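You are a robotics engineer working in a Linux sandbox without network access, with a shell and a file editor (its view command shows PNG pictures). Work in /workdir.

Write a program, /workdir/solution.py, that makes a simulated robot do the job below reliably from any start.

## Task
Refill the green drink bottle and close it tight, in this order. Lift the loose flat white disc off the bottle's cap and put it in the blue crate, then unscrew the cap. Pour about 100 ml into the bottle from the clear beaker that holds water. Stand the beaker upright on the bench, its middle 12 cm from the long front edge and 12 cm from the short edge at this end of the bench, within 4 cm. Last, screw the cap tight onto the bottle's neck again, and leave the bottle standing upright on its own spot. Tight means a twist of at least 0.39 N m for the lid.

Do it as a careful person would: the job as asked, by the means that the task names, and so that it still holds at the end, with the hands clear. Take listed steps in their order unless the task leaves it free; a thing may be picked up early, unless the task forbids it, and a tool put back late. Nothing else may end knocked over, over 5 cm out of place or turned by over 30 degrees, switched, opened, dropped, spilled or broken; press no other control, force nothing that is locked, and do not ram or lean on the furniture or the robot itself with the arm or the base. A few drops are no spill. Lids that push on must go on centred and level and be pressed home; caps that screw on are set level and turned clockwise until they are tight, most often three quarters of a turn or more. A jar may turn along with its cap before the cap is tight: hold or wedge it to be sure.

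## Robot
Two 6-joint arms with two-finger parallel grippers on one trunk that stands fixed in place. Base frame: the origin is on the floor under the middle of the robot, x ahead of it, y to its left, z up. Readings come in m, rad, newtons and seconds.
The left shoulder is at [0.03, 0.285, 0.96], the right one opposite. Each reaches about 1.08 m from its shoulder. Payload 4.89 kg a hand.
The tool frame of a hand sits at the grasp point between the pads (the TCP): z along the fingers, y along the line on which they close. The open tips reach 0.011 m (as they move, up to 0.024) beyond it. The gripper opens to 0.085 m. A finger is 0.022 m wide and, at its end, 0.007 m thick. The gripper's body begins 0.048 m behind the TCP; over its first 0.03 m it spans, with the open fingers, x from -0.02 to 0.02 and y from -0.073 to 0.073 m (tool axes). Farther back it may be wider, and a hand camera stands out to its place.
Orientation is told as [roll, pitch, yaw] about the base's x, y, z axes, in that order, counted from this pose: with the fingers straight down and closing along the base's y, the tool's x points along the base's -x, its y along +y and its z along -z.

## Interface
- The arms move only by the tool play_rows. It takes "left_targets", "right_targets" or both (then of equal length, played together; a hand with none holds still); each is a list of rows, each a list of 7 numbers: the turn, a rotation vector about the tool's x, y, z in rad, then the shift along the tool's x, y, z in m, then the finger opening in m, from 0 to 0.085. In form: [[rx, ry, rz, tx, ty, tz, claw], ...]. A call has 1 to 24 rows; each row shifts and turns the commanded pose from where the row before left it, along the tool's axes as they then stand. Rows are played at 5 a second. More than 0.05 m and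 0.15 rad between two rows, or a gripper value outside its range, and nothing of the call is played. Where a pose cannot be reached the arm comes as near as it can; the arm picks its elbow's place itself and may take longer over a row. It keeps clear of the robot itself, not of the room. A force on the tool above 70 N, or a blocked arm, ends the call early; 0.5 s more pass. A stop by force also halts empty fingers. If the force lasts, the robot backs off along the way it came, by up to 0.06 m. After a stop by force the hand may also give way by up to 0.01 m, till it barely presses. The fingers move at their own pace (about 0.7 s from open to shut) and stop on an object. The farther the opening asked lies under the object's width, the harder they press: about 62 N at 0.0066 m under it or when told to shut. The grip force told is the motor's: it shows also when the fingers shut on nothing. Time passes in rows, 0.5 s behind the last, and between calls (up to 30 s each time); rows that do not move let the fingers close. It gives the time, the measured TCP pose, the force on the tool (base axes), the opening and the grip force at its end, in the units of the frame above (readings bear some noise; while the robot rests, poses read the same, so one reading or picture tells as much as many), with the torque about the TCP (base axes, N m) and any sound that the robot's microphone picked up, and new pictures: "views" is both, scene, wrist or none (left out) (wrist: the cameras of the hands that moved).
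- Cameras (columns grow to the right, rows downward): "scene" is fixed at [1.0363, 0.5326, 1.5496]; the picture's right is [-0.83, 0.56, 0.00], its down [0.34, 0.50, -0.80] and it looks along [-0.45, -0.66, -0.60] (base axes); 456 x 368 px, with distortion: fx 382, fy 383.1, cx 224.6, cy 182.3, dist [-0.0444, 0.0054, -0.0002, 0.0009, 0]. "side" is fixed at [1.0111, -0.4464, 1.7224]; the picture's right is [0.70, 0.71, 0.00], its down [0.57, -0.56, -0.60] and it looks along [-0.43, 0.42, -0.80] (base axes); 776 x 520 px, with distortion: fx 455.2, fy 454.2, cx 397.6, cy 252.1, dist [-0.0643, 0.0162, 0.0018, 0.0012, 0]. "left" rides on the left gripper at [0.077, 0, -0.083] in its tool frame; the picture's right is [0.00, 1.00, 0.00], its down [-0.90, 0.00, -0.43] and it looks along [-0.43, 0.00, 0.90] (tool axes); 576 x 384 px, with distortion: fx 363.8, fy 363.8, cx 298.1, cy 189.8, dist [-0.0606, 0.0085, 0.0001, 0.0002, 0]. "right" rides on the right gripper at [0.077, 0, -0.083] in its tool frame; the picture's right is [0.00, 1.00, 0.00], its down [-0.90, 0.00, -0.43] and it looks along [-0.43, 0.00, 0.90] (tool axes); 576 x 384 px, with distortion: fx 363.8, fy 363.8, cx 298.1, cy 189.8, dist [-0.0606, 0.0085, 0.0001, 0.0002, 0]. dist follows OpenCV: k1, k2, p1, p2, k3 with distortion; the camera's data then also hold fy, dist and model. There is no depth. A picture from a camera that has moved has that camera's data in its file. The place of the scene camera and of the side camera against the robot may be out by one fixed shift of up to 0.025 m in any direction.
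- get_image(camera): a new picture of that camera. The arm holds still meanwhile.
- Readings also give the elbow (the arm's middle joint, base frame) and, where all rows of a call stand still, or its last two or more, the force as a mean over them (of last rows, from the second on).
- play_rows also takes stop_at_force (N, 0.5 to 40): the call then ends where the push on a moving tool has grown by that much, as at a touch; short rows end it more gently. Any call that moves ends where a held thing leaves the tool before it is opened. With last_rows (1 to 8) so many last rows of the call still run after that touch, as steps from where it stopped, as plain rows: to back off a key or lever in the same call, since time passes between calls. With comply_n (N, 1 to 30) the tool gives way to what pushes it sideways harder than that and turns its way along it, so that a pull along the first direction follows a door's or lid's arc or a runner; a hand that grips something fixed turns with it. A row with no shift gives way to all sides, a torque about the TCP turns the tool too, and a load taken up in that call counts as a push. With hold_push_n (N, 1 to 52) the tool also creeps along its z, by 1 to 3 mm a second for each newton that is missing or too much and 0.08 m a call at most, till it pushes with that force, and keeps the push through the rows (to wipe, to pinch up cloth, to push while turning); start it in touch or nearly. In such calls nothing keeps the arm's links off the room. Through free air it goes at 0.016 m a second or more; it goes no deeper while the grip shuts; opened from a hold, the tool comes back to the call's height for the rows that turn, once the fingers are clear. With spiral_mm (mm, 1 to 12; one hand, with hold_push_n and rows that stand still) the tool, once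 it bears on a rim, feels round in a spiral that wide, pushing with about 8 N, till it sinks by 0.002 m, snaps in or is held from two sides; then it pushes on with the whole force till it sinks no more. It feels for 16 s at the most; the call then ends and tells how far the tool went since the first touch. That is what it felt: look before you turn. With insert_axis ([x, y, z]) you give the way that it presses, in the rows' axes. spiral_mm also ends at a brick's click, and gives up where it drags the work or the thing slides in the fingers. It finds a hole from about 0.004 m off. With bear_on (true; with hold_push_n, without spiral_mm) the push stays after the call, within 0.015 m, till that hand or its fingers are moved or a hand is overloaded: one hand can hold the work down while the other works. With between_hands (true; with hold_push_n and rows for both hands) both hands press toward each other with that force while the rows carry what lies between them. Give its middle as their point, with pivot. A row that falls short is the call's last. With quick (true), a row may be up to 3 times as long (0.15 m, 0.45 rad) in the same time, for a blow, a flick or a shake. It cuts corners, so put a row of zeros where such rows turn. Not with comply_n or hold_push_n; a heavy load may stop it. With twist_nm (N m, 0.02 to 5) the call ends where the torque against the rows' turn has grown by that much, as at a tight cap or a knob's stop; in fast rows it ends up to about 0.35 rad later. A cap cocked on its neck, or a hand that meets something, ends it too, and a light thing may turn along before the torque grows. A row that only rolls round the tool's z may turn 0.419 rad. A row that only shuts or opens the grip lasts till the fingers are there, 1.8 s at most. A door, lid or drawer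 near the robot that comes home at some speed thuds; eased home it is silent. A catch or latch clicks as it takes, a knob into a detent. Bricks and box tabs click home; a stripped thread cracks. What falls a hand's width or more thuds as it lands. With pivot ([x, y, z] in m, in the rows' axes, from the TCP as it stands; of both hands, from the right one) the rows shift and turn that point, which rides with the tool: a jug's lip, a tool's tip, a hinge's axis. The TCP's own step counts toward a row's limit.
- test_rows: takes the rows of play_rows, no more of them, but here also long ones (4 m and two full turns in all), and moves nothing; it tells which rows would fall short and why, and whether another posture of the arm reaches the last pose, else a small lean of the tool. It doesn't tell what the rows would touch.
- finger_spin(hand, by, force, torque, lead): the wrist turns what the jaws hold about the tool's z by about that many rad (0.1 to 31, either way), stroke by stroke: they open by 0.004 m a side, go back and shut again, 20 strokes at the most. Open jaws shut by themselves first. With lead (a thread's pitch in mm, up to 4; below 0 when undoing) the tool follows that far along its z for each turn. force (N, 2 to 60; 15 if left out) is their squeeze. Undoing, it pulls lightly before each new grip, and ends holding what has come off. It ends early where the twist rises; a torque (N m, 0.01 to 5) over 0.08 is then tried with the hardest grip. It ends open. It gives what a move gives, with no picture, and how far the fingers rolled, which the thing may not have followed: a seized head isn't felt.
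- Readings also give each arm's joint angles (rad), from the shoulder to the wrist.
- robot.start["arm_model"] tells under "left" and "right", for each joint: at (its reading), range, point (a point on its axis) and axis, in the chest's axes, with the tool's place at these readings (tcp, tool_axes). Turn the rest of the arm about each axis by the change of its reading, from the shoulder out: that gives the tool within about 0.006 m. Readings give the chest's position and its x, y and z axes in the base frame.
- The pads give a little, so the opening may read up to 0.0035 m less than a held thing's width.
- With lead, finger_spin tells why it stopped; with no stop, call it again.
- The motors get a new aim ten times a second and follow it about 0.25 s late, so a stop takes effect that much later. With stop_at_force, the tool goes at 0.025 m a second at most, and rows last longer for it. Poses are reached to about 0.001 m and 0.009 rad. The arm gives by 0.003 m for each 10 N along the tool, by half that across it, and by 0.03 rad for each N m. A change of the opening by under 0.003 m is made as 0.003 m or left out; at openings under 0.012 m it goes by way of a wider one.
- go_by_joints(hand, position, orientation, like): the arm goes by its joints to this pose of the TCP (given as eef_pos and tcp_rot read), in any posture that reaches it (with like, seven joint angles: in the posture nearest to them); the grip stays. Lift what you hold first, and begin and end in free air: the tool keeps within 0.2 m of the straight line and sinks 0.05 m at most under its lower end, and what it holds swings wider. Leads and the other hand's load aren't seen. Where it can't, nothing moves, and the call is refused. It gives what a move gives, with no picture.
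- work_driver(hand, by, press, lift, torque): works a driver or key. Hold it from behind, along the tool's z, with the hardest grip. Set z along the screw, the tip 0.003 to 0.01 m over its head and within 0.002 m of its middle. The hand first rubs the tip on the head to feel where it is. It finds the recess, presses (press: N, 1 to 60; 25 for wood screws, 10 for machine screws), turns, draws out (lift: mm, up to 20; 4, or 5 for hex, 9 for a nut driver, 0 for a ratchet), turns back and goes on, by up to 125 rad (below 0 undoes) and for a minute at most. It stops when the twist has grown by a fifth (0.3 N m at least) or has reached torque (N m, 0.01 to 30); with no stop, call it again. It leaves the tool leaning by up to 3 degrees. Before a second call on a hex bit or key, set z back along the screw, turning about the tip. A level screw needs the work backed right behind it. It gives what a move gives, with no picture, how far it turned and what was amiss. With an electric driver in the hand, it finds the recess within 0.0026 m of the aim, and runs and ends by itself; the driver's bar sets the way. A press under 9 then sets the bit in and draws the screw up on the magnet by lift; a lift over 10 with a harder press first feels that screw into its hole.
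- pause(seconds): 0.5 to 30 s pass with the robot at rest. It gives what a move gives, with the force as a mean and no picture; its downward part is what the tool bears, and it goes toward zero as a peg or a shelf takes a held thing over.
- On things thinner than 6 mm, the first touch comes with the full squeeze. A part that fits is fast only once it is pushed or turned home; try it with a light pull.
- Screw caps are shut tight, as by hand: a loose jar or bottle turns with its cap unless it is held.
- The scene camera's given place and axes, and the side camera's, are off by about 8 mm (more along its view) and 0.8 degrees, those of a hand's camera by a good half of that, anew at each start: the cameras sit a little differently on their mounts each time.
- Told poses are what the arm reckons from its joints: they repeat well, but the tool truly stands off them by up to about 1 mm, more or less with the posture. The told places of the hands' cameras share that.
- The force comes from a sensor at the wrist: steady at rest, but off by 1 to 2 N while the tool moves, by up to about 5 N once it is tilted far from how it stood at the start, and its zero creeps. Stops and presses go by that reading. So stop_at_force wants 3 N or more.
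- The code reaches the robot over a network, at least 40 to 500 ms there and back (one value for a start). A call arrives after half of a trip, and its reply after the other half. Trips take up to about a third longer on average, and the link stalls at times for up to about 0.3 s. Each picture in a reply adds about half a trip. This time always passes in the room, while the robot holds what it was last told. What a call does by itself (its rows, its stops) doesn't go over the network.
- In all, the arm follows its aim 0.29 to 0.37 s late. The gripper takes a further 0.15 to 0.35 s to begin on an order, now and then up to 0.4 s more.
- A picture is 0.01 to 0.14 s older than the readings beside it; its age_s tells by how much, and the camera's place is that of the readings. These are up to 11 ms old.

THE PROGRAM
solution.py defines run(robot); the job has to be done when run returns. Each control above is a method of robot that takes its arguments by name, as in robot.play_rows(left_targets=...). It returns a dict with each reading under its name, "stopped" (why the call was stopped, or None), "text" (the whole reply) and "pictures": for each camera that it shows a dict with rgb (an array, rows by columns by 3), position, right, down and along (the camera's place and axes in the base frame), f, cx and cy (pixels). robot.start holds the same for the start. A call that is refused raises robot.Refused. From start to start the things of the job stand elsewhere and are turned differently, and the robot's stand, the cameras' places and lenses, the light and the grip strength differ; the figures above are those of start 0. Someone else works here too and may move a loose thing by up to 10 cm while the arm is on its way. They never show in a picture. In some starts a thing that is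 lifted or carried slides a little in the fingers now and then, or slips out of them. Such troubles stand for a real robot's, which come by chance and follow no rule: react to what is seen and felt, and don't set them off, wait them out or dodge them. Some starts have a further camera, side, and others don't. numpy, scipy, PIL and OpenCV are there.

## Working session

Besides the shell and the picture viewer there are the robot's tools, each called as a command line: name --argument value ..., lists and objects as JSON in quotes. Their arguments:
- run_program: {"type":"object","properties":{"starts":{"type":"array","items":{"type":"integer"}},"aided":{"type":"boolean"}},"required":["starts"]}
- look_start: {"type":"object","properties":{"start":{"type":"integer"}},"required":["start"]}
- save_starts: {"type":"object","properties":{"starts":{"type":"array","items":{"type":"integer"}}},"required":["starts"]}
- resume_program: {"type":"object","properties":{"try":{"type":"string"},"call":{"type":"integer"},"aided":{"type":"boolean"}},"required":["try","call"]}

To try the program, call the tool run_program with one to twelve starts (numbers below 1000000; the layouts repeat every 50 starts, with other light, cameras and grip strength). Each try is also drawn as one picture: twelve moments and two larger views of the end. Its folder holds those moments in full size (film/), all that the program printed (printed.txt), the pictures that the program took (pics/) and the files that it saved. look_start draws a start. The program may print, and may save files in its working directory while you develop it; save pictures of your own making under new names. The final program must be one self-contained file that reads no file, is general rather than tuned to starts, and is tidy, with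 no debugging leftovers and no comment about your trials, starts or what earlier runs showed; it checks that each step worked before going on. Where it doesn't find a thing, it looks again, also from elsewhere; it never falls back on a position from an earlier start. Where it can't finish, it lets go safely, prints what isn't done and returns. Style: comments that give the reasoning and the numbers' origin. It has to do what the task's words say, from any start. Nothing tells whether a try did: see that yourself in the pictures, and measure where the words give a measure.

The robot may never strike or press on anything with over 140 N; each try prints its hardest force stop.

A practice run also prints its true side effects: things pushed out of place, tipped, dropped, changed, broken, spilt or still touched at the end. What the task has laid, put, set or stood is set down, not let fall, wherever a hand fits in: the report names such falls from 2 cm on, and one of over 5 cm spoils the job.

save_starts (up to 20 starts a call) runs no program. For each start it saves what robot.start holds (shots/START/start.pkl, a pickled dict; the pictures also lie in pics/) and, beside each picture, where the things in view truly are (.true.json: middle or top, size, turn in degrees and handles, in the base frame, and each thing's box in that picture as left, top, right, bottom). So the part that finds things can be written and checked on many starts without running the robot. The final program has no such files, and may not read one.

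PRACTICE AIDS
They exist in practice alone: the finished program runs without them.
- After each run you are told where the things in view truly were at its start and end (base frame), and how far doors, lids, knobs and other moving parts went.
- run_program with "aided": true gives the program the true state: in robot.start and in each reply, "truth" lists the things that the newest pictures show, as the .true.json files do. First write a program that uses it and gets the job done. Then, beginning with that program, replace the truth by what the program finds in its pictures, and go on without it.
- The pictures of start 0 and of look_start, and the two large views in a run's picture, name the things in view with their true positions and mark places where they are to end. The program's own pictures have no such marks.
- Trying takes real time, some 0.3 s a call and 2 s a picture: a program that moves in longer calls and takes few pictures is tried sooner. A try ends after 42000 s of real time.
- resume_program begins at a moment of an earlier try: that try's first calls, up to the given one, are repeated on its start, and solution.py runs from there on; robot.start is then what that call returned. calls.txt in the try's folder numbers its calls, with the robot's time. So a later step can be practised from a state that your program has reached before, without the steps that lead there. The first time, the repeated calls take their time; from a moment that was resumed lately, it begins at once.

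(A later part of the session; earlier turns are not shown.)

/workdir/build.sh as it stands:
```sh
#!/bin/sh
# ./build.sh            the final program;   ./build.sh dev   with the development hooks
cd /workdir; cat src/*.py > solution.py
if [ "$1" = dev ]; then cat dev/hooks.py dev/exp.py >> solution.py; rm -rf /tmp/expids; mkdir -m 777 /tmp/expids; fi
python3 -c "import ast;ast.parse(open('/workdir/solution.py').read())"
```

resume_program --try "047_start32" --call 68 --aided true

```text
start 32: the program ran to its end; ended at 135 s after 5 calls; force stops 0; side effects: drink was pushed out of place; drink is still touched; drink/cap is still touched; picture: runs/058_start32/film.png
truly, at the start (base frame, m): plastic lid middle [0.91, -0.114, 1.014], turned -90.0 degrees; sample crate middle [0.659, -0.109, 0.83], turned 93.0 degrees; drink bottle middle [0.91, -0.114, 0.892], turned -35.0 degrees; beaker middle [0.706, 0.099, 0.841], turned 14.0 degrees; lab bench middle [0.977, -1.615, 0.39], turned -90.0 degrees
truly, at the end (base frame, m): plastic lid middle [0.715, -0.075, 0.789], turned -21.0 degrees; sample crate middle [0.659, -0.109, 0.83], turned 93.0 degrees; drink bottle middle [0.581, 0.1, 1.038], turned -36.0 degrees; beaker middle [0.706, 0.099, 0.841], turned 14.0 degrees; lab bench middle [0.977, -1.615, 0.39], turned -90.0 degrees; lid middle [0.583, 0.099, 1.169], turned -106.0 degrees; sample bag middle [0.582, -0.072, 0.836], turned -177.0 degrees; sample bag middle [0.571, -0.095, 0.842], turned -177.0 degrees; sample bag middle [0.578, -0.107, 0.837], turned -177.0 degrees; sample bag middle [0.585, -0.13, 0.845], turned -177.0 degrees; sample bag middle [0.574, -0.144, 0.841], turned -177.0 degrees; sample bag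 middle [0.581, -0.166, 0.848], turned -177.0 degrees; sample bag middle [0.588, -0.18, 0.845], turned -177.0 degrees; drinking glass middle [0.889, 0.071, 0.838], turned -90.0 degrees
131 start  L [ 584.2  100.3 1161.2] [-3.6  9.3  2.4] -0.03 0.0372 R [ 576.4   93.  1069.8] [  2.9 -10.   -3.9] 0.0567 45.3 tle [ 583.   97. 1037.] 1 -36 lid [ 584.   96. 1148.] 2 -106
132 move  L [ 582.7  103.5 1161.2] [-1.7  3.2  2.4] -0.01 0.0372 R [ 575.2   95.1 1070.1] [ 0.7 -3.8 -3.2] 0.0567 45.0 tle [ 582.   99. 1038.] 0 -36 lid [ 582.   99. 1149.] 2 -106
133 move  L [ 582.8  103.  1167.4] [-1.   1.6 -1.1] -0.03 0.0372 R [ 574.9   95.7 1070.8] [ 0.  -2.7 -0.2] 0.0567 44.9 tle [ 581.  100. 1038.] 0 -36 lid [ 583.   99. 1155.] 2 -106
134 move  L [ 583.   102.8 1174.1] [-0.2  0.5 -0.6] -0.01 0.0372 R [ 574.8   96.  1070.3] [-0.5 -1.  -1.2] 0.0567 44.5 tle [ 581.  100. 1038.] 0 -36 lid [ 583.   99. 1162.] 2 -106
135 move  L [ 582.9  103.  1181.9] [-0.2  0.  -0.2] -0.02 0.0372 R [ 574.9   95.9 1070.4] [-0.5 -0.7 -1.4] 0.0567 44.4 tle [ 581.  100. 1038.] 0 -36 lid [ 583.   99. 1169.] 2 -106
free True
```

```bash
cd /workdir; (cat /tmp/head.py; cat dev/trace.py; echo "SEAT=[0.5830,0.1002,1.1377]; OPENING=0.055") > solution.py
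```

```text
(no output)
```

resume_program --try "047_start32" --call 56 --aided true

```text
start 32: the program ran to its end; ended at 139 s after 23 calls; force stops 0; side effects: drink was pushed out of place; drink is still touched; drink/cap is still touched; picture: runs/059_start32/film.png
truly, at the start (base frame, m): plastic lid middle [0.91, -0.114, 1.014], turned -90.0 degrees; sample crate middle [0.659, -0.109, 0.83], turned 93.0 degrees; drink bottle middle [0.91, -0.114, 0.892], turned -35.0 degrees; beaker middle [0.706, 0.099, 0.841], turned 14.0 degrees; lab bench middle [0.977, -1.615, 0.39], turned -90.0 degrees
truly, at the end (base frame, m): plastic lid middle [0.715, -0.075, 0.789], turned -21.0 degrees; sample crate middle [0.659, -0.109, 0.83], turned 93.0 degrees; drink bottle middle [0.581, 0.1, 1.038], turned -36.0 degrees; beaker middle [0.706, 0.099, 0.841], turned 14.0 degrees; lab bench middle [0.977, -1.615, 0.39], turned -90.0 degrees; lid middle [0.582, 0.1, 1.169], turned -107.0 degrees; sample bag middle [0.582, -0.072, 0.836], turned -177.0 degrees; sample bag middle [0.571, -0.095, 0.842], turned -177.0 degrees; sample bag middle [0.578, -0.107, 0.837], turned -177.0 degrees; sample bag middle [0.585, -0.13, 0.845], turned -177.0 degrees; sample bag middle [0.574, -0.144, 0.841], turned -177.0 degrees; sample bag middle [0.581, -0.166, 0.848], turned -177.0 degrees; sample bag middle [0.588, -0.18, 0.845], turned -177.0 degrees; drinking glass middle [0.889, 0.071, 0.838], turned -90.0 degrees
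] [-0.3  0.1  0.4] 0.01 0.0549 R [ 574.9   96.  1070.6] [ 0.  -0.9 -1.1] 0.0567 45.3 tle [ 581.  100. 1038.] 0 -36 lid [ 582.  100. 1147.] 0 61
115 grip  L [ 583.   100.3 1160.6] [-0.1 -1.   1.2] -0.01 0.0372 R [ 575.    96.4 1070.5] [-0.6  0.9 -1.8] 0.0567 44.3 tle [ 581.  100. 1038.] 0 -36 lid [ 582.  101. 1147.] 0 61
121 turn_cap  L [ 582.2  101.  1161.2] [-2.6  1.8  3.3] -0.03 0.0372 R [ 575.3   96.  1070.1] [ 1.2 -2.  -4. ] 0.0567 44.8 tle [ 582.  100. 1038.] 0 -36 lid [ 582.  100. 1148.] 0 157
jam False
122 move  L [ 581.4  101.3 1161.3] [-0.4  1.6  2.9] -0.05 0.0372 R [ 574.8   96.  1070.2] [-1.  -1.9 -4.2] 0.0567 44.6 tle [ 581.  100. 1038.] 0 -36 lid [ 581.  100. 1148.] 0 157
122 move  L [ 581.3  101.3 1165. ] [-0.1 -0.1 -6.2] -0.02 0.0372 R [ 575.   96. 1074.] [-0.7 -0.4  4.9] 0.0567 44.8 tle [ 582.  100. 1041.] 0 -36 lid [ 581.  100. 1151.] 0 157
123 move  L [ 581.4  101.3 1161.4] [-0.1 -0.1  1.6] -0.03 0.0372 R [ 575.1   95.8 1070.4] [-0.9 -0.2 -2.7] 0.0567 44.7 tle [ 581.  100. 1038.] 0 -36 lid [ 581.  100. 1148.] 0 157
125 grip  L [ 581.3  101.5 1160.3] [-0.6  0.4  0.9] 0.01 0.0549 R [ 575.1   95.8 1070.7] [-0.7 -0.5 -1.4] 0.0567 44.1 tle [ 581.  100. 1038.] 0 -36 lid [ 582.  100. 1148.] 0 157
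128 move  L [ 583.   100.6 1161.6] [-0.8  0.4  0. ] 0.0 0.0549 R [ 575.2   95.8 1070.7] [-1.1 -0.2 -1.5] 0.0567 44.3 tle [ 581.  100. 1038.] 0 -36 lid [ 582.  100. 1148.] 0 157
130 grip  L [ 582.9  100.2 1161.8] [ 0.1 -0.2  0.1] -0.01 0.0375 R [ 575.2   96.  1070.7] [-0.6  0.2 -1.6] 0.0567 45.5 tle [ 581.  100. 1038.] 0 -36 lid [ 582.  100. 1148.] 0 157
136 turn_cap  L [ 583.3  100.4 1162.5] [-2.5  2.5  2.3] -0.01 0.0375 R [ 575.6   95.3 1070.3] [ 2.1 -3.1 -3.1] 0.0567 45.2 tle [ 582.   99. 1038.] 1 -36 lid [ 583.   99. 1149.] 0 -106
jam False
137 move  L [ 582.1  101.5 1162.1] [ 0.  -0.1  2.3] 0.0 0.0375 R [ 575.    95.9 1070.1] [-0.6 -0.6 -3.2] 0.0567 44.5 tle [ 581.  100. 1038.] 0 -36 lid [ 582.  100. 1148.] 0 -106
138 move  L [ 582.   101.3 1168.6] [-0.1  0.6  0.2] -0.02 0.0375 R [ 575.1   95.7 1071.1] [-0.7 -0.6 -1.2] 0.0567 44.7 tle [ 581.  100. 1038.] 0 -36 lid [ 582.  100. 1155.] 0 -107
138 move  L [ 582.   101.5 1175.7] [-0.3  0.7 -0.3] -0.01 0.0375 R [ 575.1   95.7 1070.9] [-0.7 -0.6 -1.2] 0.0567 44.0 tle [ 581.  100. 1038.] 0 -36 lid [ 582.  100. 1162.] 0 -107
139 move  L [ 582.   101.3 1182.6] [-0.2  0.2 -0.1] -0.02 0.0375 R [ 575.1   95.7 1070.9] [-0.7 -0.6 -1.1] 0.0567 44.4 tle [ 581.  100. 1038.] 0 -36 lid [ 582.  100. 1169.] 0 -107
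free
```

```bash
cd /workdir; ./build.sh; wc -l solution.py; cat src/a_geometry.py src/b_edges.py
```

```text
1443 solution.py
"""Refills the green drink bottle from the beaker and closes it tight.

The right hand lays the disc in the crate and then holds the bottle in front of the robot. The left
hand unscrews the cap and lays it on the bench, pours, stands the beaker at its goal and screws the
cap on again. All things are found with the hand cameras, and each load is measured in the fingers
before it is used. Lengths are in m, in the base frame unless the tool frame is named.
"""
import copy
import math
from collections import namedtuple

import cv2
import numpy as np
from scipy.optimize import least_squares, minimize
from scipy.spatial.transform import Rotation

X, Y, Z = np.eye(3)
DOWNWARD = np.diag([-1.0, 1.0, -1.0])  # the tool's axes at roll = pitch = yaw = 0


def turn(vector):
    return cv2.Rodrigues(np.asarray(vector, float))[0]


def turn_vector(axes):
    return Rotation.from_matrix(axes).as_rotvec()


def unit(vector):
    return vector / np.linalg.norm(vector, axis=-1, keepdims=True)


def heading(degrees):
    return np.array([math.cos(math.radians(degrees)), math.sin(math.radians(degrees)), 0.0])


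def bearing(vector):
    return math.degrees(math.atan2(vector[1], vector[0]))


def at_height(point, height):
    return np.array([point[0], point[1], height])


def tool_axes(yaw, dip, camera_up=False):
    """Fingers along the heading yaw, dip degrees under the level, closing sideways."""
    along = heading(yaw) * math.cos(math.radians(dip)) - Z * math.sin(math.radians(dip))
    across = heading(yaw - 90 if camera_up else yaw + 90)
    return np.column_stack([np.cross(across, along), across, along])


# ---------------------------------------------------------------------------------------------
# Pictures. Everything is found the same way: the known edges of a thing are projected into the
# picture, tried at many places (search), and then drawn onto the edges seen there (fit).
# ---------------------------------------------------------------------------------------------

BLACK, WHITE = 12, 248  # grey values beyond these are mostly grain, or burnt out
CLEAR_SLOPE = 0.04  # an edge is clear where the brightness changes by this share in a pixel
EDGE_NOISE = 0.4  # pixels


class View:
    """A picture with the lens and the pose of its camera (axes: right, down, along)."""

    def __init__(self, picture, position, axes):
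        self.position, self.axes = position, axes
        self.focal = np.array([picture["f"], picture.get("fy", picture["f"])])
        self.centre = np.array([picture["cx"], picture["cy"]])
        self.distortion = np.array(picture.get("dist", np.zeros(5)), float)
        self.rgb = cv2.GaussianBlur(np.asarray(picture["rgb"], np.float32), (0, 0), 0.6)
        self.blurred_slopes = {}
        self.free = np.ones(self.rgb.shape[:2], np.float32)  # 0 where something is in the way
        self.burnt_out = cv2.erode(np.float32(self.rgb.min(-1) > WHITE), np.ones((3, 3)))

    def placed(self, position, axes):
        """The same picture from another pose."""
        view = copy.copy(self)
        view.position, view.axes = position, axes
        return view

    def redness(self):
        """The same view in greys that tell the tint alone: the redder, the brighter."""
        red, green, blue = np.moveaxis(self.rgb + BLACK, -1, 0)
        view = copy.copy(self)
        view.rgb, view.blurred_slopes = np.dstack([100 * red * red / (green * blue)] * 3), {}
        return view

    def slopes(self, blur):
        """Slopes along columns and rows, scaled so that a step is as strong at any blur. They
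        are taken of the logarithm, where an edge is as strong in dim light as in bright light."""
        if blur not in self.blurred_slopes:
            image = cv2.GaussianBlur(np.log(self.rgb + BLACK), (0, 0), blur)
            scale = math.hypot(blur, 1) / math.hypot(1, 1) / 8
            self.blurred_slopes[blur] = [cv2.Sobel(image, -1, k, 1 - k) * scale for k in (1, 0)]
        return self.blurred_slopes[blur]

    def project(self, points):
        local = (points - self.position) @ self.axes
        flat = np.clip(local[..., :2] / np.maximum(local[..., 2:], 1e-3), -1.5, 1.5)
        x, y = flat[..., 0], flat[..., 1]
        k1, k2, p1, p2, k3 = self.distortion
        r2 = x * x + y * y
        gain = 1 + r2 * (k1 + r2 * (k2 + r2 * k3))
        bent = np.stack([x * gain + 2 * p1 * x * y + p2 * (r2 + 2 * x * x),
                         y * gain + 2 * p2 * x * y + p1 * (r2 + 2 * y * y)], -1)
        return bent * self.focal + self.centre

    def on_level(self, pixel, height):
        """Roughly where a pixel's line of sight meets a level."""
        ray = self.axes @ np.append((pixel - self.centre) / self.focal, 1)
        return self.position + ray * (height - self.position[2]) / ray[2]

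    def hide(self, corners):
        """Leaves out of all searches what lies behind the convex body with these corners."""
        cv2.fillConvexPoly(self.free, cv2.convexHull(self.project(corners).astype(np.int32)), 0)
        return self

    def shows(self, pixels):
        size = np.array(self.rgb.shape[1::-1])
        inside = np.all((pixels >= 3) & (pixels <= size - 4), -1)
        return inside & (sample(self.free, pixels) > 0.5)

    def trace(self, edges):
        """The pixels of edges, and unit steps across them, to their right in the picture."""
        pixels = self.project(edges.points)
        along = unit(self.project(edges.points + 1e-4 * edges.tangents) - pixels + 1e-12)
        return pixels, np.stack([-along[..., 1], along[..., 0]], -1)


def sample(image, pixels):
    grid = pixels.astype(np.float32).reshape(len(pixels), -1, 2)
    values = cv2.remap(image, grid, None, cv2.INTER_LINEAR, borderMode=cv2.BORDER_REPLICATE)
    return values.reshape(pixels.shape[:-1] + image.shape[2:])


# Points on a thing's edges, with their tangents. A sign is 1 where the picture is brighter to the
# edge's right, -1 where it is darker there, and 0 where that depends on the background. A point
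# is exposed unless the thing itself hides it.
Edges = namedtuple("Edges", "points tangents signs exposed", defaults=(True,))


def joined(parts):
    points, tangents, signs, _ = zip(*parts)
    return Edges(np.concatenate(points, -2), np.concatenate(tangents, -2), np.concatenate(signs))


def straight_edge(start, end, count, sign=0):
    points = np.linspace(start, end, count, axis=-2)
    tangents = np.broadcast_to(unit(end - start)[..., None, :], points.shape)
    return Edges(points, tangents, np.full(count, sign))


def contrast(slopes, signs):
    """How well slopes across edges, in three colours, agree with the edges' signs."""
    return np.where(signs == 0, np.sqrt((slopes ** 2).mean(-1)), signs * slopes.mean(-1))


def edge_score(view, edges, full, blur=1):
    """The share of the edges, 0 to 1, that the picture bears out; a slope of full counts as 1."""
    pixels, across = view.trace(edges)
    by_column, by_row = (sample(image, pixels) for image in view.slopes(blur))
    cos, sin = across[..., :1].astype(np.float32), across[..., 1:].astype(np.float32)
    crossing, running = by_column * cos + by_row * sin, by_row * cos - by_column * sin
    # A true edge adds up over neighbouring points and has no slope along itself; clutter has.
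    crossing = (crossing[..., :-2, :] + crossing[..., 1:-1, :] + crossing[..., 2:, :]) / 3
    votes = contrast(crossing, edges.signs[1:-1]) - contrast(running[..., 1:-1, :], 0)
    votes = np.clip(votes / full, -0.5, 1)
    shown = (view.shows(pixels) & edges.exposed)[..., 1:-1]
    return (votes * shown).sum(-1) / np.maximum(shown.sum(-1), 0.6 * shown.shape[-1])


def grid(reaches, steps):
    """All combinations of values within the reaches about zero, one to a row."""
    values = [step * np.arange(-round(reach / step), round(reach / step) + 1) if step else [0.0]
              for reach, step in zip(reaches, steps)]
    return np.stack(np.meshgrid(*values, indexing="ij"), -1).reshape(-1, len(values))


def search(score, reaches, steps, blur, keep=20):
    """The values within the reaches that score(values, blur) rates best. A coarse grid is tried
    on the picture blurred by so many pixels, then ever finer ones round the best so far."""
    candidates, steps = grid(reaches, steps), np.array(steps, float)
    while True:
        scores = np.concatenate([score(candidates[k:k + 1000], max(blur, 1))
                                 for k in range(0, len(candidates), 1000)])
        best = candidates[np.argsort(-scores)[:keep]]
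        if blur < 1:
            return best[0]
        blur, steps = blur / 2, steps / 2
        candidates = np.unique((best[:, None] + grid(steps, steps)).reshape(-1, len(steps))
                               .round(9), axis=0)


def nearest_edges(view, edges, reach):
    """For each point, the strongest edge within reach pixels: its pixel, direction and weight."""
    pixels, across = view.trace(edges)
    along = np.stack([across[:, 1], -across[:, 0]], -1)
    steps = np.arange(-reach - 1.5, reach + 1.51, 0.5)
    profile = np.mean([sample(view.rgb, (pixels + k * along)[:, None]
                              + steps[:, None] * across[:, None]) for k in range(-2, 3)], 0)
    slopes = (profile[:, 4:] - profile[:, :-4]) / (profile.mean(1, keepdims=True) + BLACK) / 2
    strength, steps = contrast(slopes, edges.signs[:, None]), steps[2:-2]
    before, peak, after = strength[:, :-2], strength[:, 1:-1], strength[:, 2:]
    is_peak = (peak >= before) & (peak >= after) & (peak > 0)
    best = np.argmax(is_peak * peak * np.exp(-0.5 * (steps[1:-1] / reach) ** 2), 1)
    before, peak, after, is_peak = (a[np.arange(len(best)), best]
                                    for a in (before, peak, after, is_peak))
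    bend = np.minimum(before - 2 * peak + after, -1e-9)
    offsets = steps[best + 1] + 0.25 * (before - after) / bend  # the top of a parabola
    weights = np.clip(peak / CLEAR_SLOPE, 0, 1) * is_peak * view.shows(pixels) * edges.exposed
    return pixels + (offsets * is_peak)[:, None] * across, across, weights


def fit(model, guess, spread, reaches=(3, 2, 1.5)):
    """Fits the values that model(values), a view and edges, depends on. They keep within about
    spread of zero. Gives them and the share of the shown edges that were found."""
    values, spread = np.array(guess, float), np.array(spread, float)
    for reach in reaches:
        found, across, weights = nearest_edges(*model(values), reach)

        def misses(values):
            view, edges = model(values)
            return ((view.project(edges.points) - found) * across).sum(1)

        values = least_squares(
            lambda v: np.r_[misses(v) * weights / EDGE_NOISE, v / spread],
            values, loss="soft_l1", x_scale=spread).x
    view, edges = model(values)
    pixels = view.project(edges.points)
    shown = view.shows(pixels) & edges.exposed & (sample(view.burnt_out, pixels) < 0.5)
    hits = shown & (np.abs(misses(values)) < 1) & (weights > 0.2)
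    return values, hits.sum() / max(shown.sum(), 0.5 * len(shown))


# A round thing is told by rings about its axis and by the outlines of its walls. A ring's arc
# is counted in degrees from the side that faces the camera. Sign 1: brighter outside. A screen
# is an opaque part of a clear thing.
Ring = namedtuple("Ring", "height radius start end count sign", defaults=(0, 360, 48, 0))
Wall = namedtuple("Wall", "low low_radius high high_radius count sign", defaults=(12, 0))
Screen = namedtuple("Screen", "low high radius")


def behind(screen, points, origin, axis, eye):
    """Whether the screen's near wall lies between points and the eye, 1 cm or more before them."""
    sight = unit(eye - points)
    height, rise = ((points - origin) * axis).sum(-1), (sight * axis).sum(-1)
    # The line of sight leaves the screen's tube where a * way ** 2 + 2 * b * way + c is zero.
    a = 1 - rise ** 2 + 1e-9
    b = ((points - origin) * sight).sum(-1) - height * rise
    c = ((points - origin) ** 2).sum(-1) - height ** 2 - screen.radius ** 2
    way = (np.sqrt(np.maximum(b * b - a * c, 0)) - b) / a
    level = height + way * rise
    return (b * b > a * c) & (way > 0.01) & (screen.low < level) & (level < screen.high)


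def round_edges(shape, origin, axis, eye):
    """The edges of a round thing as seen from eye; origin and axis may hold many poses."""
    origin, axis = (a[..., None, :] for a in np.broadcast_arrays(origin, axis))
    eye_height = ((eye - origin) * axis).sum(-1, keepdims=True)
    towards = eye - origin - eye_height * axis + 1e-9
    eye_distance = np.linalg.norm(towards, axis=-1, keepdims=True)
    front = towards / eye_distance
    side = np.cross(axis, front)
    parts = []
    for part in shape:
        if isinstance(part, Ring):
            angles = np.radians(np.linspace(part.start, part.end, part.count, False))[:, None]
            spokes = np.cos(angles) * front + np.sin(angles) * side
            parts.append(Edges(origin + part.height * axis + part.radius * spokes,
                               np.cross(axis, spokes), np.full(part.count, part.sign)))
        elif isinstance(part, Wall):  # its outline is where the line of sight grazes it
            flare = (part.high_radius - part.low_radius) / (part.high - part.low)
            cos = np.clip((part.low_radius + flare * (eye_height - part.low)) / eye_distance, -1, 1)
            for way in (1, -1):
                spoke = cos * front + way * np.sqrt(1 - cos ** 2) * side
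                ends = [(origin + height * axis + radius * spoke)[..., 0, :] for height, radius
                        in ((part.low, part.low_radius), (part.high, part.high_radius))]
                parts.append(straight_edge(*ends[::way], part.count, part.sign))
    edges = joined(parts)
    hidden = [behind(part, edges.points, origin, axis, eye)
              for part in shape if isinstance(part, Screen)]
    return edges._replace(exposed=~np.any(hidden, 0))


# Where a round thing is: the middle of its foot, its axis, and the share of its edges found.
Place = namedtuple("Place", "foot axis found", defaults=(Z, 0))


def find_round(view, shape, origin, reaches, steps, spread, axes=np.eye(3), level=0, full=0.04,
               doubt=lambda values: 0):
    """Looks for a round thing whose axis runs near the third of the axes and passes origin, level
    above its foot. Reaches, steps and spread hold five values each: the shifts along the axes,
    and the leans towards the first two. Unlikely values lose doubt(values) of their score."""
    def posed(values):
        axis = unit(axes[:, 2] + values[..., 3:] @ axes[:, :2].T)
        return origin + values[..., :3] @ axes.T - level * axis, axis

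    def edges(values):
        return round_edges(shape, *posed(values), view.position)

    def score(values, blur):
        return edge_score(view, edges(values), full, blur) - doubt(values)

    step_in_pixels = max(steps[:3]) * view.focal[0] / np.linalg.norm(origin - view.position)
    guess = search(score, reaches, steps, 2 ** round(math.log2(step_in_pixels / 2.5)))
    values, found = fit(lambda values: (view, edges(values)), guess, spread)
    return Place(*posed(values), found)
```

```bash
cd /workdir; cat src/c_camera.py src/d_things.py src/f_pour.py; python3 -m pyflakes solution.py 2>&1 | head
```

```text
# ---------------------------------------------------------------------------------------------
# Hand cameras. A camera sits some millimetres off its told place, more than a cap on a neck
# allows. It always sees its own fingers, though, so its true place is taken from them.
# ---------------------------------------------------------------------------------------------

CAMERA_AT = np.array([0.0769, 0, -0.0835])  # as told, in the tool frame
CAMERA_AXES = turn(Y * -math.asin(0.4302)) @ np.column_stack([Y, -X, Z])
CAMERA_SPREAD = [0.004] * 3 + [0.005] * 3  # m and rad, by the robot's description
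# Edges of the fully open finger on the +y side (mm, tool frame): from, to, points, sign.
FINGER_EDGES = [((11.4, 45.1, 7.3), (11.4, 48.6, 7.3), 6, -1),
                ((11.8, 48.7, 6.8), (11.8, 48.7, -0.2), 8, -1),
                ((-6.0, 42.8, 11.0), (7.0, 42.8, 11.0), 10, -1),
                ((-9.9, 42.3, -17.0), (-9.9, 42.3, 2.8), 14, -1),
                ((11.9, 48.8, -4.0), (11.9, 48.8, -24.4), 10, 1),
                ((12.0, 43.8, -24.4), (12.0, 43.8, 4.8), 14, 1),
                ((11.6, 48.6, -26.9), (11.6, 45.1, -26.9), 6, 1)]


def find_mount(picture):
    """The camera's true place and axes in the tool frame, from a picture of the open fingers."""
    told = View(picture, CAMERA_AT, CAMERA_AXES)
    fingers = joined([straight_edge(np.multiply(start, scale), np.multiply(end, scale), count,
                                    sign * way)
                      for way in (1, -1) for scale in [np.array([1, way, 1]) / 1000]
                      for start, end, count, sign in FINGER_EDGES])
    shift = search(lambda shifts, blur: edge_score(
        told, fingers._replace(points=fingers.points - shifts[:, None]), 0.1, blur),
        [0.014, 0.012, 0.02], [0.002, 0.002, 0.002], blur=2)

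    def mount(error):
        return CAMERA_AT + error[:3], turn(error[3:]) @ CAMERA_AXES

    error, found = fit(lambda error: (told.placed(*mount(error)), fingers),
                       np.r_[shift, 0, 0, 0], CAMERA_SPREAD, reaches=(4, 2.5, 1.5))
    return mount(error) if found > 0.7 else None


def hand_view(picture, mount, gap):
    """A hand camera's picture as a view in the base frame, and (in_tool) in the tool frame."""
    view = View(picture, *mount)
    tip = 0.024 - 0.013 * (gap / 0.085) ** 2  # the tips swing forward as they close
    inner = gap / 2 - 0.001
    for way in (1, -1):
        pad = [(x, y, z) for x in (-0.012, 0.013) for y in (inner, inner + 0.009)
               for z in (tip + 0.001, tip - 0.04)]
        links = [(x, y, z) for x in (-0.012, 0.016) for y, z in (
            (inner + 0.004, tip - 0.022), (inner + 0.018, tip - 0.04), (inner + 0.04, -0.05),
            (0.012 + 0.3 * inner, -0.05), (inner, tip - 0.04))]
        for part in (pad, links):
            view.hide(np.array(part) * [1, way, 1])
    told_axes = np.column_stack([picture["right"], picture["down"], picture["along"]])
    axes = Rotation.from_matrix(told_axes @ CAMERA_AXES.T).as_matrix()
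    tcp = np.array(picture["position"]) - axes @ CAMERA_AT
    in_base = view.placed(tcp + axes @ mount[0], axes @ mount[1])
    in_base.in_tool = view
    return in_base


# ---------------------------------------------------------------------------------------------
# The things. Heights are above a thing's own foot; the sizes were measured in close pictures.
# ---------------------------------------------------------------------------------------------

BENCH = 0.78  # height of the bench top
BOTTLE_HEIGHT = 0.225
CAP_HEIGHT = 0.016
CAP_SEAT = 0.212  # the tight cap's lower edge on the bottle
CAP_TOP_LEVEL = CAP_SEAT + CAP_HEIGHT
BEAKER_HEIGHT = 0.122
CRATE_HALF = np.array([0.1125, 0.15])
CRATE_HEIGHT = 0.10

DISC = [Ring(0.011, 0.038, 0, 360, 44, -1), Ring(0.0107, 0.033, 110, 250, 16, 1),
        Ring(0.0109, 0.0333, -70, 70, 12, 1), Ring(0.004, 0.0073, 0, 360, 12, -1)]
BOTTLE = [Ring(0.1637, 0.030, -60, 60, 10, -1), Ring(0.1288, 0.0323, -65, 65, 14, 1),
          Ring(0.0905, 0.0323, -65, 65, 14, -1), Ring(0.047, 0.0325, -60, 60, 12, 1),
          Wall(0.05, 0.032, 0.15, 0.032, 12), Wall(0.168, 0.0285, 0.196, 0.0187, 6)]
COVERED_BOTTLE = BOTTLE + [ring._replace(height=ring.height + CAP_TOP_LEVEL) for ring in DISC]
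CAP = [Ring(0.0150, 0.0187, 80, 280, 28, 1), Ring(0.0155, 0.0184, -70, 70, 16),
       Ring(0.0, 0.0192, -60, 60, 16, 1)]
UPTURNED_CAP = [Ring(0.0017, 0.0165, 120, 240, 20, -1), Ring(0.0156, 0.0164, 100, 260, 20, 1),
                Ring(0.0148, 0.0188, -60, 60, 16), Ring(0.0, 0.019, -60, 60, 16, 1)]
CAP_TOP = [Ring(0.0155, 0.0184, 0, 360, 48)]
BEAKER = [Ring(0.1205, 0.046, 0, 360, 60), Ring(0.004, 0.0403, -70, 70, 20, 1),
          Wall(0.008, 0.0406, 0.07, 0.042, 16, 1), Wall(0.07, 0.042, 0.11, 0.043, 8, 1)]
GLASS = [Ring(0.114, 0.0395, 0, 360, 48, -1), Ring(0.114, 0.036, 0, 360, 48, 1)]
# Seen from the hand that holds them. The grip squeezes the label's rings slightly out of round.
HELD_LABEL = [Ring(0.1595, 0.0283, -45, 50, 16, -1), Ring(0.148, 0.0298, -45, 45, 12),
              Ring(0.1679, 0.0257, 115, 245, 24), Ring(0.131, 0.0304, 160, 220, 8),
              Ring(0.0503, 0.0303, 150, 210, 14, -1), Ring(0.2074, 0.0177, -45, 35, 16, 1),
              Ring(0.2098, 0.0155, -30, 30, 10), Ring(0.1585, 0.0273, 135, 235, 12),
              Screen(0.05, 0.1595, 0.029)]
HELD_OPEN_BOTTLE = HELD_LABEL + [Ring(0.2099, 0.0173, 80, 280, 16),
                                 Ring(0.2111, 0.0136, 100, 260, 20),
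                                 Ring(0.2085, 0.0136, 120, 240, 16, -1)]
CAP_ON_BOTTLE = [Ring(0.2127, 0.0181, -30, 30, 12), Ring(0.2289, 0.019, -35, 45, 12, -1),
                 Ring(0.2131, 0.0187, 30, 75, 8), Ring(0.2131, 0.0187, -70, -25, 8),
                 Wall(0.216, 0.019, 0.226, 0.019, 8)]
HELD_SHUT_BOTTLE = HELD_LABEL + CAP_ON_BOTTLE + [Screen(0.207, CAP_TOP_LEVEL, 0.018)]
HELD_CAP = [Ring(0.0148, 0.0186, 110, 250, 28), Ring(0.0144, 0.0187, -65, 68, 32, -1),
            Ring(-0.0008, 0.0189, -65, 70, 20)]  # the lower edge is faint against the neck
HELD_BEAKER = [Ring(0.1206, 0.0457, 185, 250, 28, -1), Ring(0.1206, 0.0457, 250, 335, 24),
               Ring(0.1206, 0.0457, -25, 25, 20, -1), Ring(0.1219, 0.0438, -25, 20, 16, -1),
               Ring(0.0036, 0.0403, -70, 70, 20), Wall(0.008, 0.0406, 0.08, 0.0421, 20)]
WATER_RADIUS = 0.0395


def find_standing(view, shape, near, reach, least, taken=lambda feet: 0):
    """The foot of a round thing that stands upright within reach of near, at the same height and
    not on a place that is taken; None if less than the least share of its edges is seen."""
    level = np.mean([part.height for part in shape if isinstance(part, Ring)])
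    middle = near + level * Z
    step = 4 * np.linalg.norm(middle - view.position) / view.focal[0]  # four pixels
    place = find_round(view, shape, middle, [reach, reach, 0, 0, 0], [step, step, 0, 0, 0],
                       [1, 1, 1e-4, 1e-4, 1e-4], level=level,
                       doubt=lambda values: taken(near + values[:, :3]))
    return place.foot if place.found >= least else None


def find_corner(view):
    """The bench's corner: its front edge runs along -y from there, its short edge along +x."""
    middle = view.on_level(view.centre, BENCH)

    def edges(shift, lengths=(0.2, 0.3)):
        corner = middle + shift @ [X, Y]
        return joined([straight_edge(corner, corner - lengths[0] * Y, 40, -1),
                       straight_edge(corner + lengths[1] * X, corner, 40, -1)])

    def score(shifts, blur):
        # Both edges have to end at the corner.
        beyond = edges(shifts, (-0.1, -0.1))
        return (edge_score(view, edges(shifts), 0.25, blur)
                - 0.5 * edge_score(view, beyond._replace(signs=-beyond.signs), 0.25, blur))

    guess = search(score, [0.45, 0.45], [0.008, 0.008], blur=2)
    shift, found = fit(lambda shift: (view, edges(shift)), guess, [1, 1])
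    corner = middle + shift @ [X, Y]
    in_sight = view.shows(view.project(corner + grid([0.02, 0.02, 0], [0.02, 0.02, 0]))).all()
    return corner if found > 0.55 and in_sight else None


class Crate:
    """The crate's place. Its axes are so turned that the half without bags lies towards +y."""

    def __init__(self, x, y, yaw):
        self.middle, self.axes = np.array([x, y, BENCH]), turn(yaw * Z)

    def points(self, shares_x, shares_y, heights):
        local = [(x * CRATE_HALF[0], y * CRATE_HALF[1], z)
                 for x in shares_x for y in shares_y for z in heights]
        return self.middle + np.array(local) @ self.axes.T

    def corners(self):
        return self.points((-1, 1), (-1, 1), (0, CRATE_HEIGHT))

    def distance(self, points):
        """How far points lie outside the walls, on the level; below zero inside."""
        beyond = np.abs((points - self.middle) @ self.axes)[..., :2] - CRATE_HALF
        return np.linalg.norm(np.maximum(beyond, 0), axis=-1) + np.minimum(beyond.max(-1), 0)


def find_crate(view, before=None):
    """Fits the box's outline to that of the largest blue patch; None if they don't agree. Which
    half is free is told by its bare blue floor, or by how the crate was turned before."""
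    red, green, blue = np.moveaxis(view.rgb + BLACK, -1, 0)
    is_blue = ((blue > 1.45 * red) & (blue > 1.3 * green)).astype(np.uint8)
    patches = cv2.findContours(is_blue, cv2.RETR_EXTERNAL, cv2.CHAIN_APPROX_SIMPLE)[0]
    if not patches:
        return None
    hull = cv2.convexHull(max(patches, key=cv2.contourArea))
    seen = cv2.fillConvexPoly(np.zeros_like(is_blue), hull, 1)

    def mismatch(values):
        corners = view.project(Crate(*values).corners())
        drawn = cv2.fillConvexPoly(np.zeros_like(seen),
                                   cv2.convexHull((corners * 16).astype(np.int32)), 1, shift=4)
        return ((drawn != seen) * view.free).sum() / (seen * view.free).sum().clip(1)

    x, y, _ = view.on_level(hull[:, 0].mean(0), BENCH + CRATE_HEIGHT / 2)
    best = min((minimize(mismatch, [x, y, yaw], method="Nelder-Mead", options=dict(
        initial_simplex=[x, y, yaw] + np.vstack([np.zeros(3), np.diag([0.03, 0.03, 0.2])]),
        xatol=1e-3, fatol=1e-3)) for yaw in np.radians([0, 45, 90, 135])), key=lambda r: r.fun)
    both_ways = [Crate(*best.x), Crate(*best.x + [0, 0, math.pi])]
    rim = view.project(both_ways[0].points((-1, 0, 1), (-1, 0, 1), [CRATE_HEIGHT]))
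    if best.fun > 0.12 or view.shows(rim).mean() < 0.4:
        return None
    if before is not None:
        return max(both_ways, key=lambda crate: crate.axes[:, 1] @ before.axes[:, 1])
    halves = [view.project(crate.points(np.linspace(-0.6, 0.6, 5), (0.2, 0.4, 0.6), [0.08]))
              for crate in both_ways]
    if min(view.shows(half).mean() for half in halves) < 0.5:
        return None
    blueness = [sample(blue / red, half)[view.shows(half)].mean() for half in halves]
    return both_ways[np.argmax(blueness)]


def find_water(view, beaker):
    """The water's depth in the upright beaker, by the far edge of its surface; or None. The
    surface may be brighter or darker than what lies behind it, but it is always less red."""
    edge = [Ring(0, WATER_RADIUS, 100, 260, 40, 1)]
    place = find_round(view.redness(), edge, beaker.foot + 0.06 * beaker.axis, [0, 0, 0.04, 0, 0],
                       [0, 0, 0.001, 0, 0], [1e-4, 1e-4, 1, 1e-4, 1e-4], full=0.06)
    return (place.foot - beaker.foot) @ beaker.axis if place.found > 0.55 else None


def cap_lift(view, bottle, least):
    """How far the cap stands above its tight place on the held bottle; None if less than the
    least share of its edges is seen. The bare neck can feign about half of them."""
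    cap = find_round(view.in_tool, CAP_ON_BOTTLE, bottle.foot + 0.226 * bottle.axis,
                     [0, 0, 0.006, 0, 0], [0, 0, 0.001, 0, 0], [5e-4, 5e-4, 1, 1e-3, 1e-3],
                     held_axes(bottle), level=0.22)
    return (cap.foot - bottle.foot) @ bottle.axis if cap.found > least else None


def held_axes(place):
    """Axes for a held thing: square to the closing line, nearly along it, and its own axis."""
    across = unit(np.cross(Y, place.axis))
    return np.column_stack([across, np.cross(place.axis, across), place.axis])


def find_held(view, shape, expected, level):
    """Where a thing gripped at this level sits in the tool frame. It can slide and swivel
    between the pads, but hardly move along the line on which they close."""
    spread = [0.01, 0.0015, 0.01, 0.15, 0.02]
    return find_round(view.in_tool, shape, expected.foot + level * expected.axis,
                      [0.014, 0, 0.012, 0.27, 0], [0.002, 0.002, 0.002, 0.03, 0.02], spread,
                      held_axes(expected), level,
                      doubt=lambda values: 0.06 * np.linalg.norm(values / spread, axis=-1))


# ---------------------------------------------------------------------------------------------
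# Pouring. A degree of tilt frees about 10 ml, so the amount is set by the tilt, from the level
# seen in the beaker, and then checked on that level. A slow trickle would cling to the wall and
# miss the mouth, so the water goes in one short stroke that runs ahead of the level.
# ---------------------------------------------------------------------------------------------

AMOUNT = 100  # ml
BEAKER_FLOOR = 0.004
LIP_RADIUS = 0.046
NECK_RADIUS = 0.015
POUR_LEAN = 12  # degrees: the bottle leans towards the beaker, so the lip can come close
POUR_HEAD = 6  # degrees past the first overflow: the stream leaves the lip, and fits the mouth
POUR_LAG = 3.5  # degrees past the final level, as the water needs time to run off
POUR_RATE = 12.5  # ml for each row: what the lip passes at that head
LIP_BEYOND = 0.0063  # the lip stands past the mouth's middle, as the stream bends back under it
LIP_HEIGHT = 0.006  # over the mouth: three times what the two measured places may be off by


def volume_at(tilt):
    """The ml that the beaker keeps at this tilt (degrees), summed over slices across it."""
    offsets = np.linspace(-WATER_RADIUS, WATER_RADIUS, 201)
    depths = BEAKER_HEIGHT - BEAKER_FLOOR - (offsets + WATER_RADIUS) * math.tan(math.radians(tilt))
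    widths = 2 * np.sqrt(np.maximum(WATER_RADIUS ** 2 - offsets ** 2, 0))
    return 1e6 * (np.maximum(depths, 0) * widths).sum() * (offsets[1] - offsets[0])


def tilt_for(volume):
    """The tilt at which this many ml reach the lip."""
    tilts = np.linspace(88, 0, 177)
    return np.interp(volume, [volume_at(tilt) for tilt in tilts], tilts)
python3.13: No module named pyflakes
```

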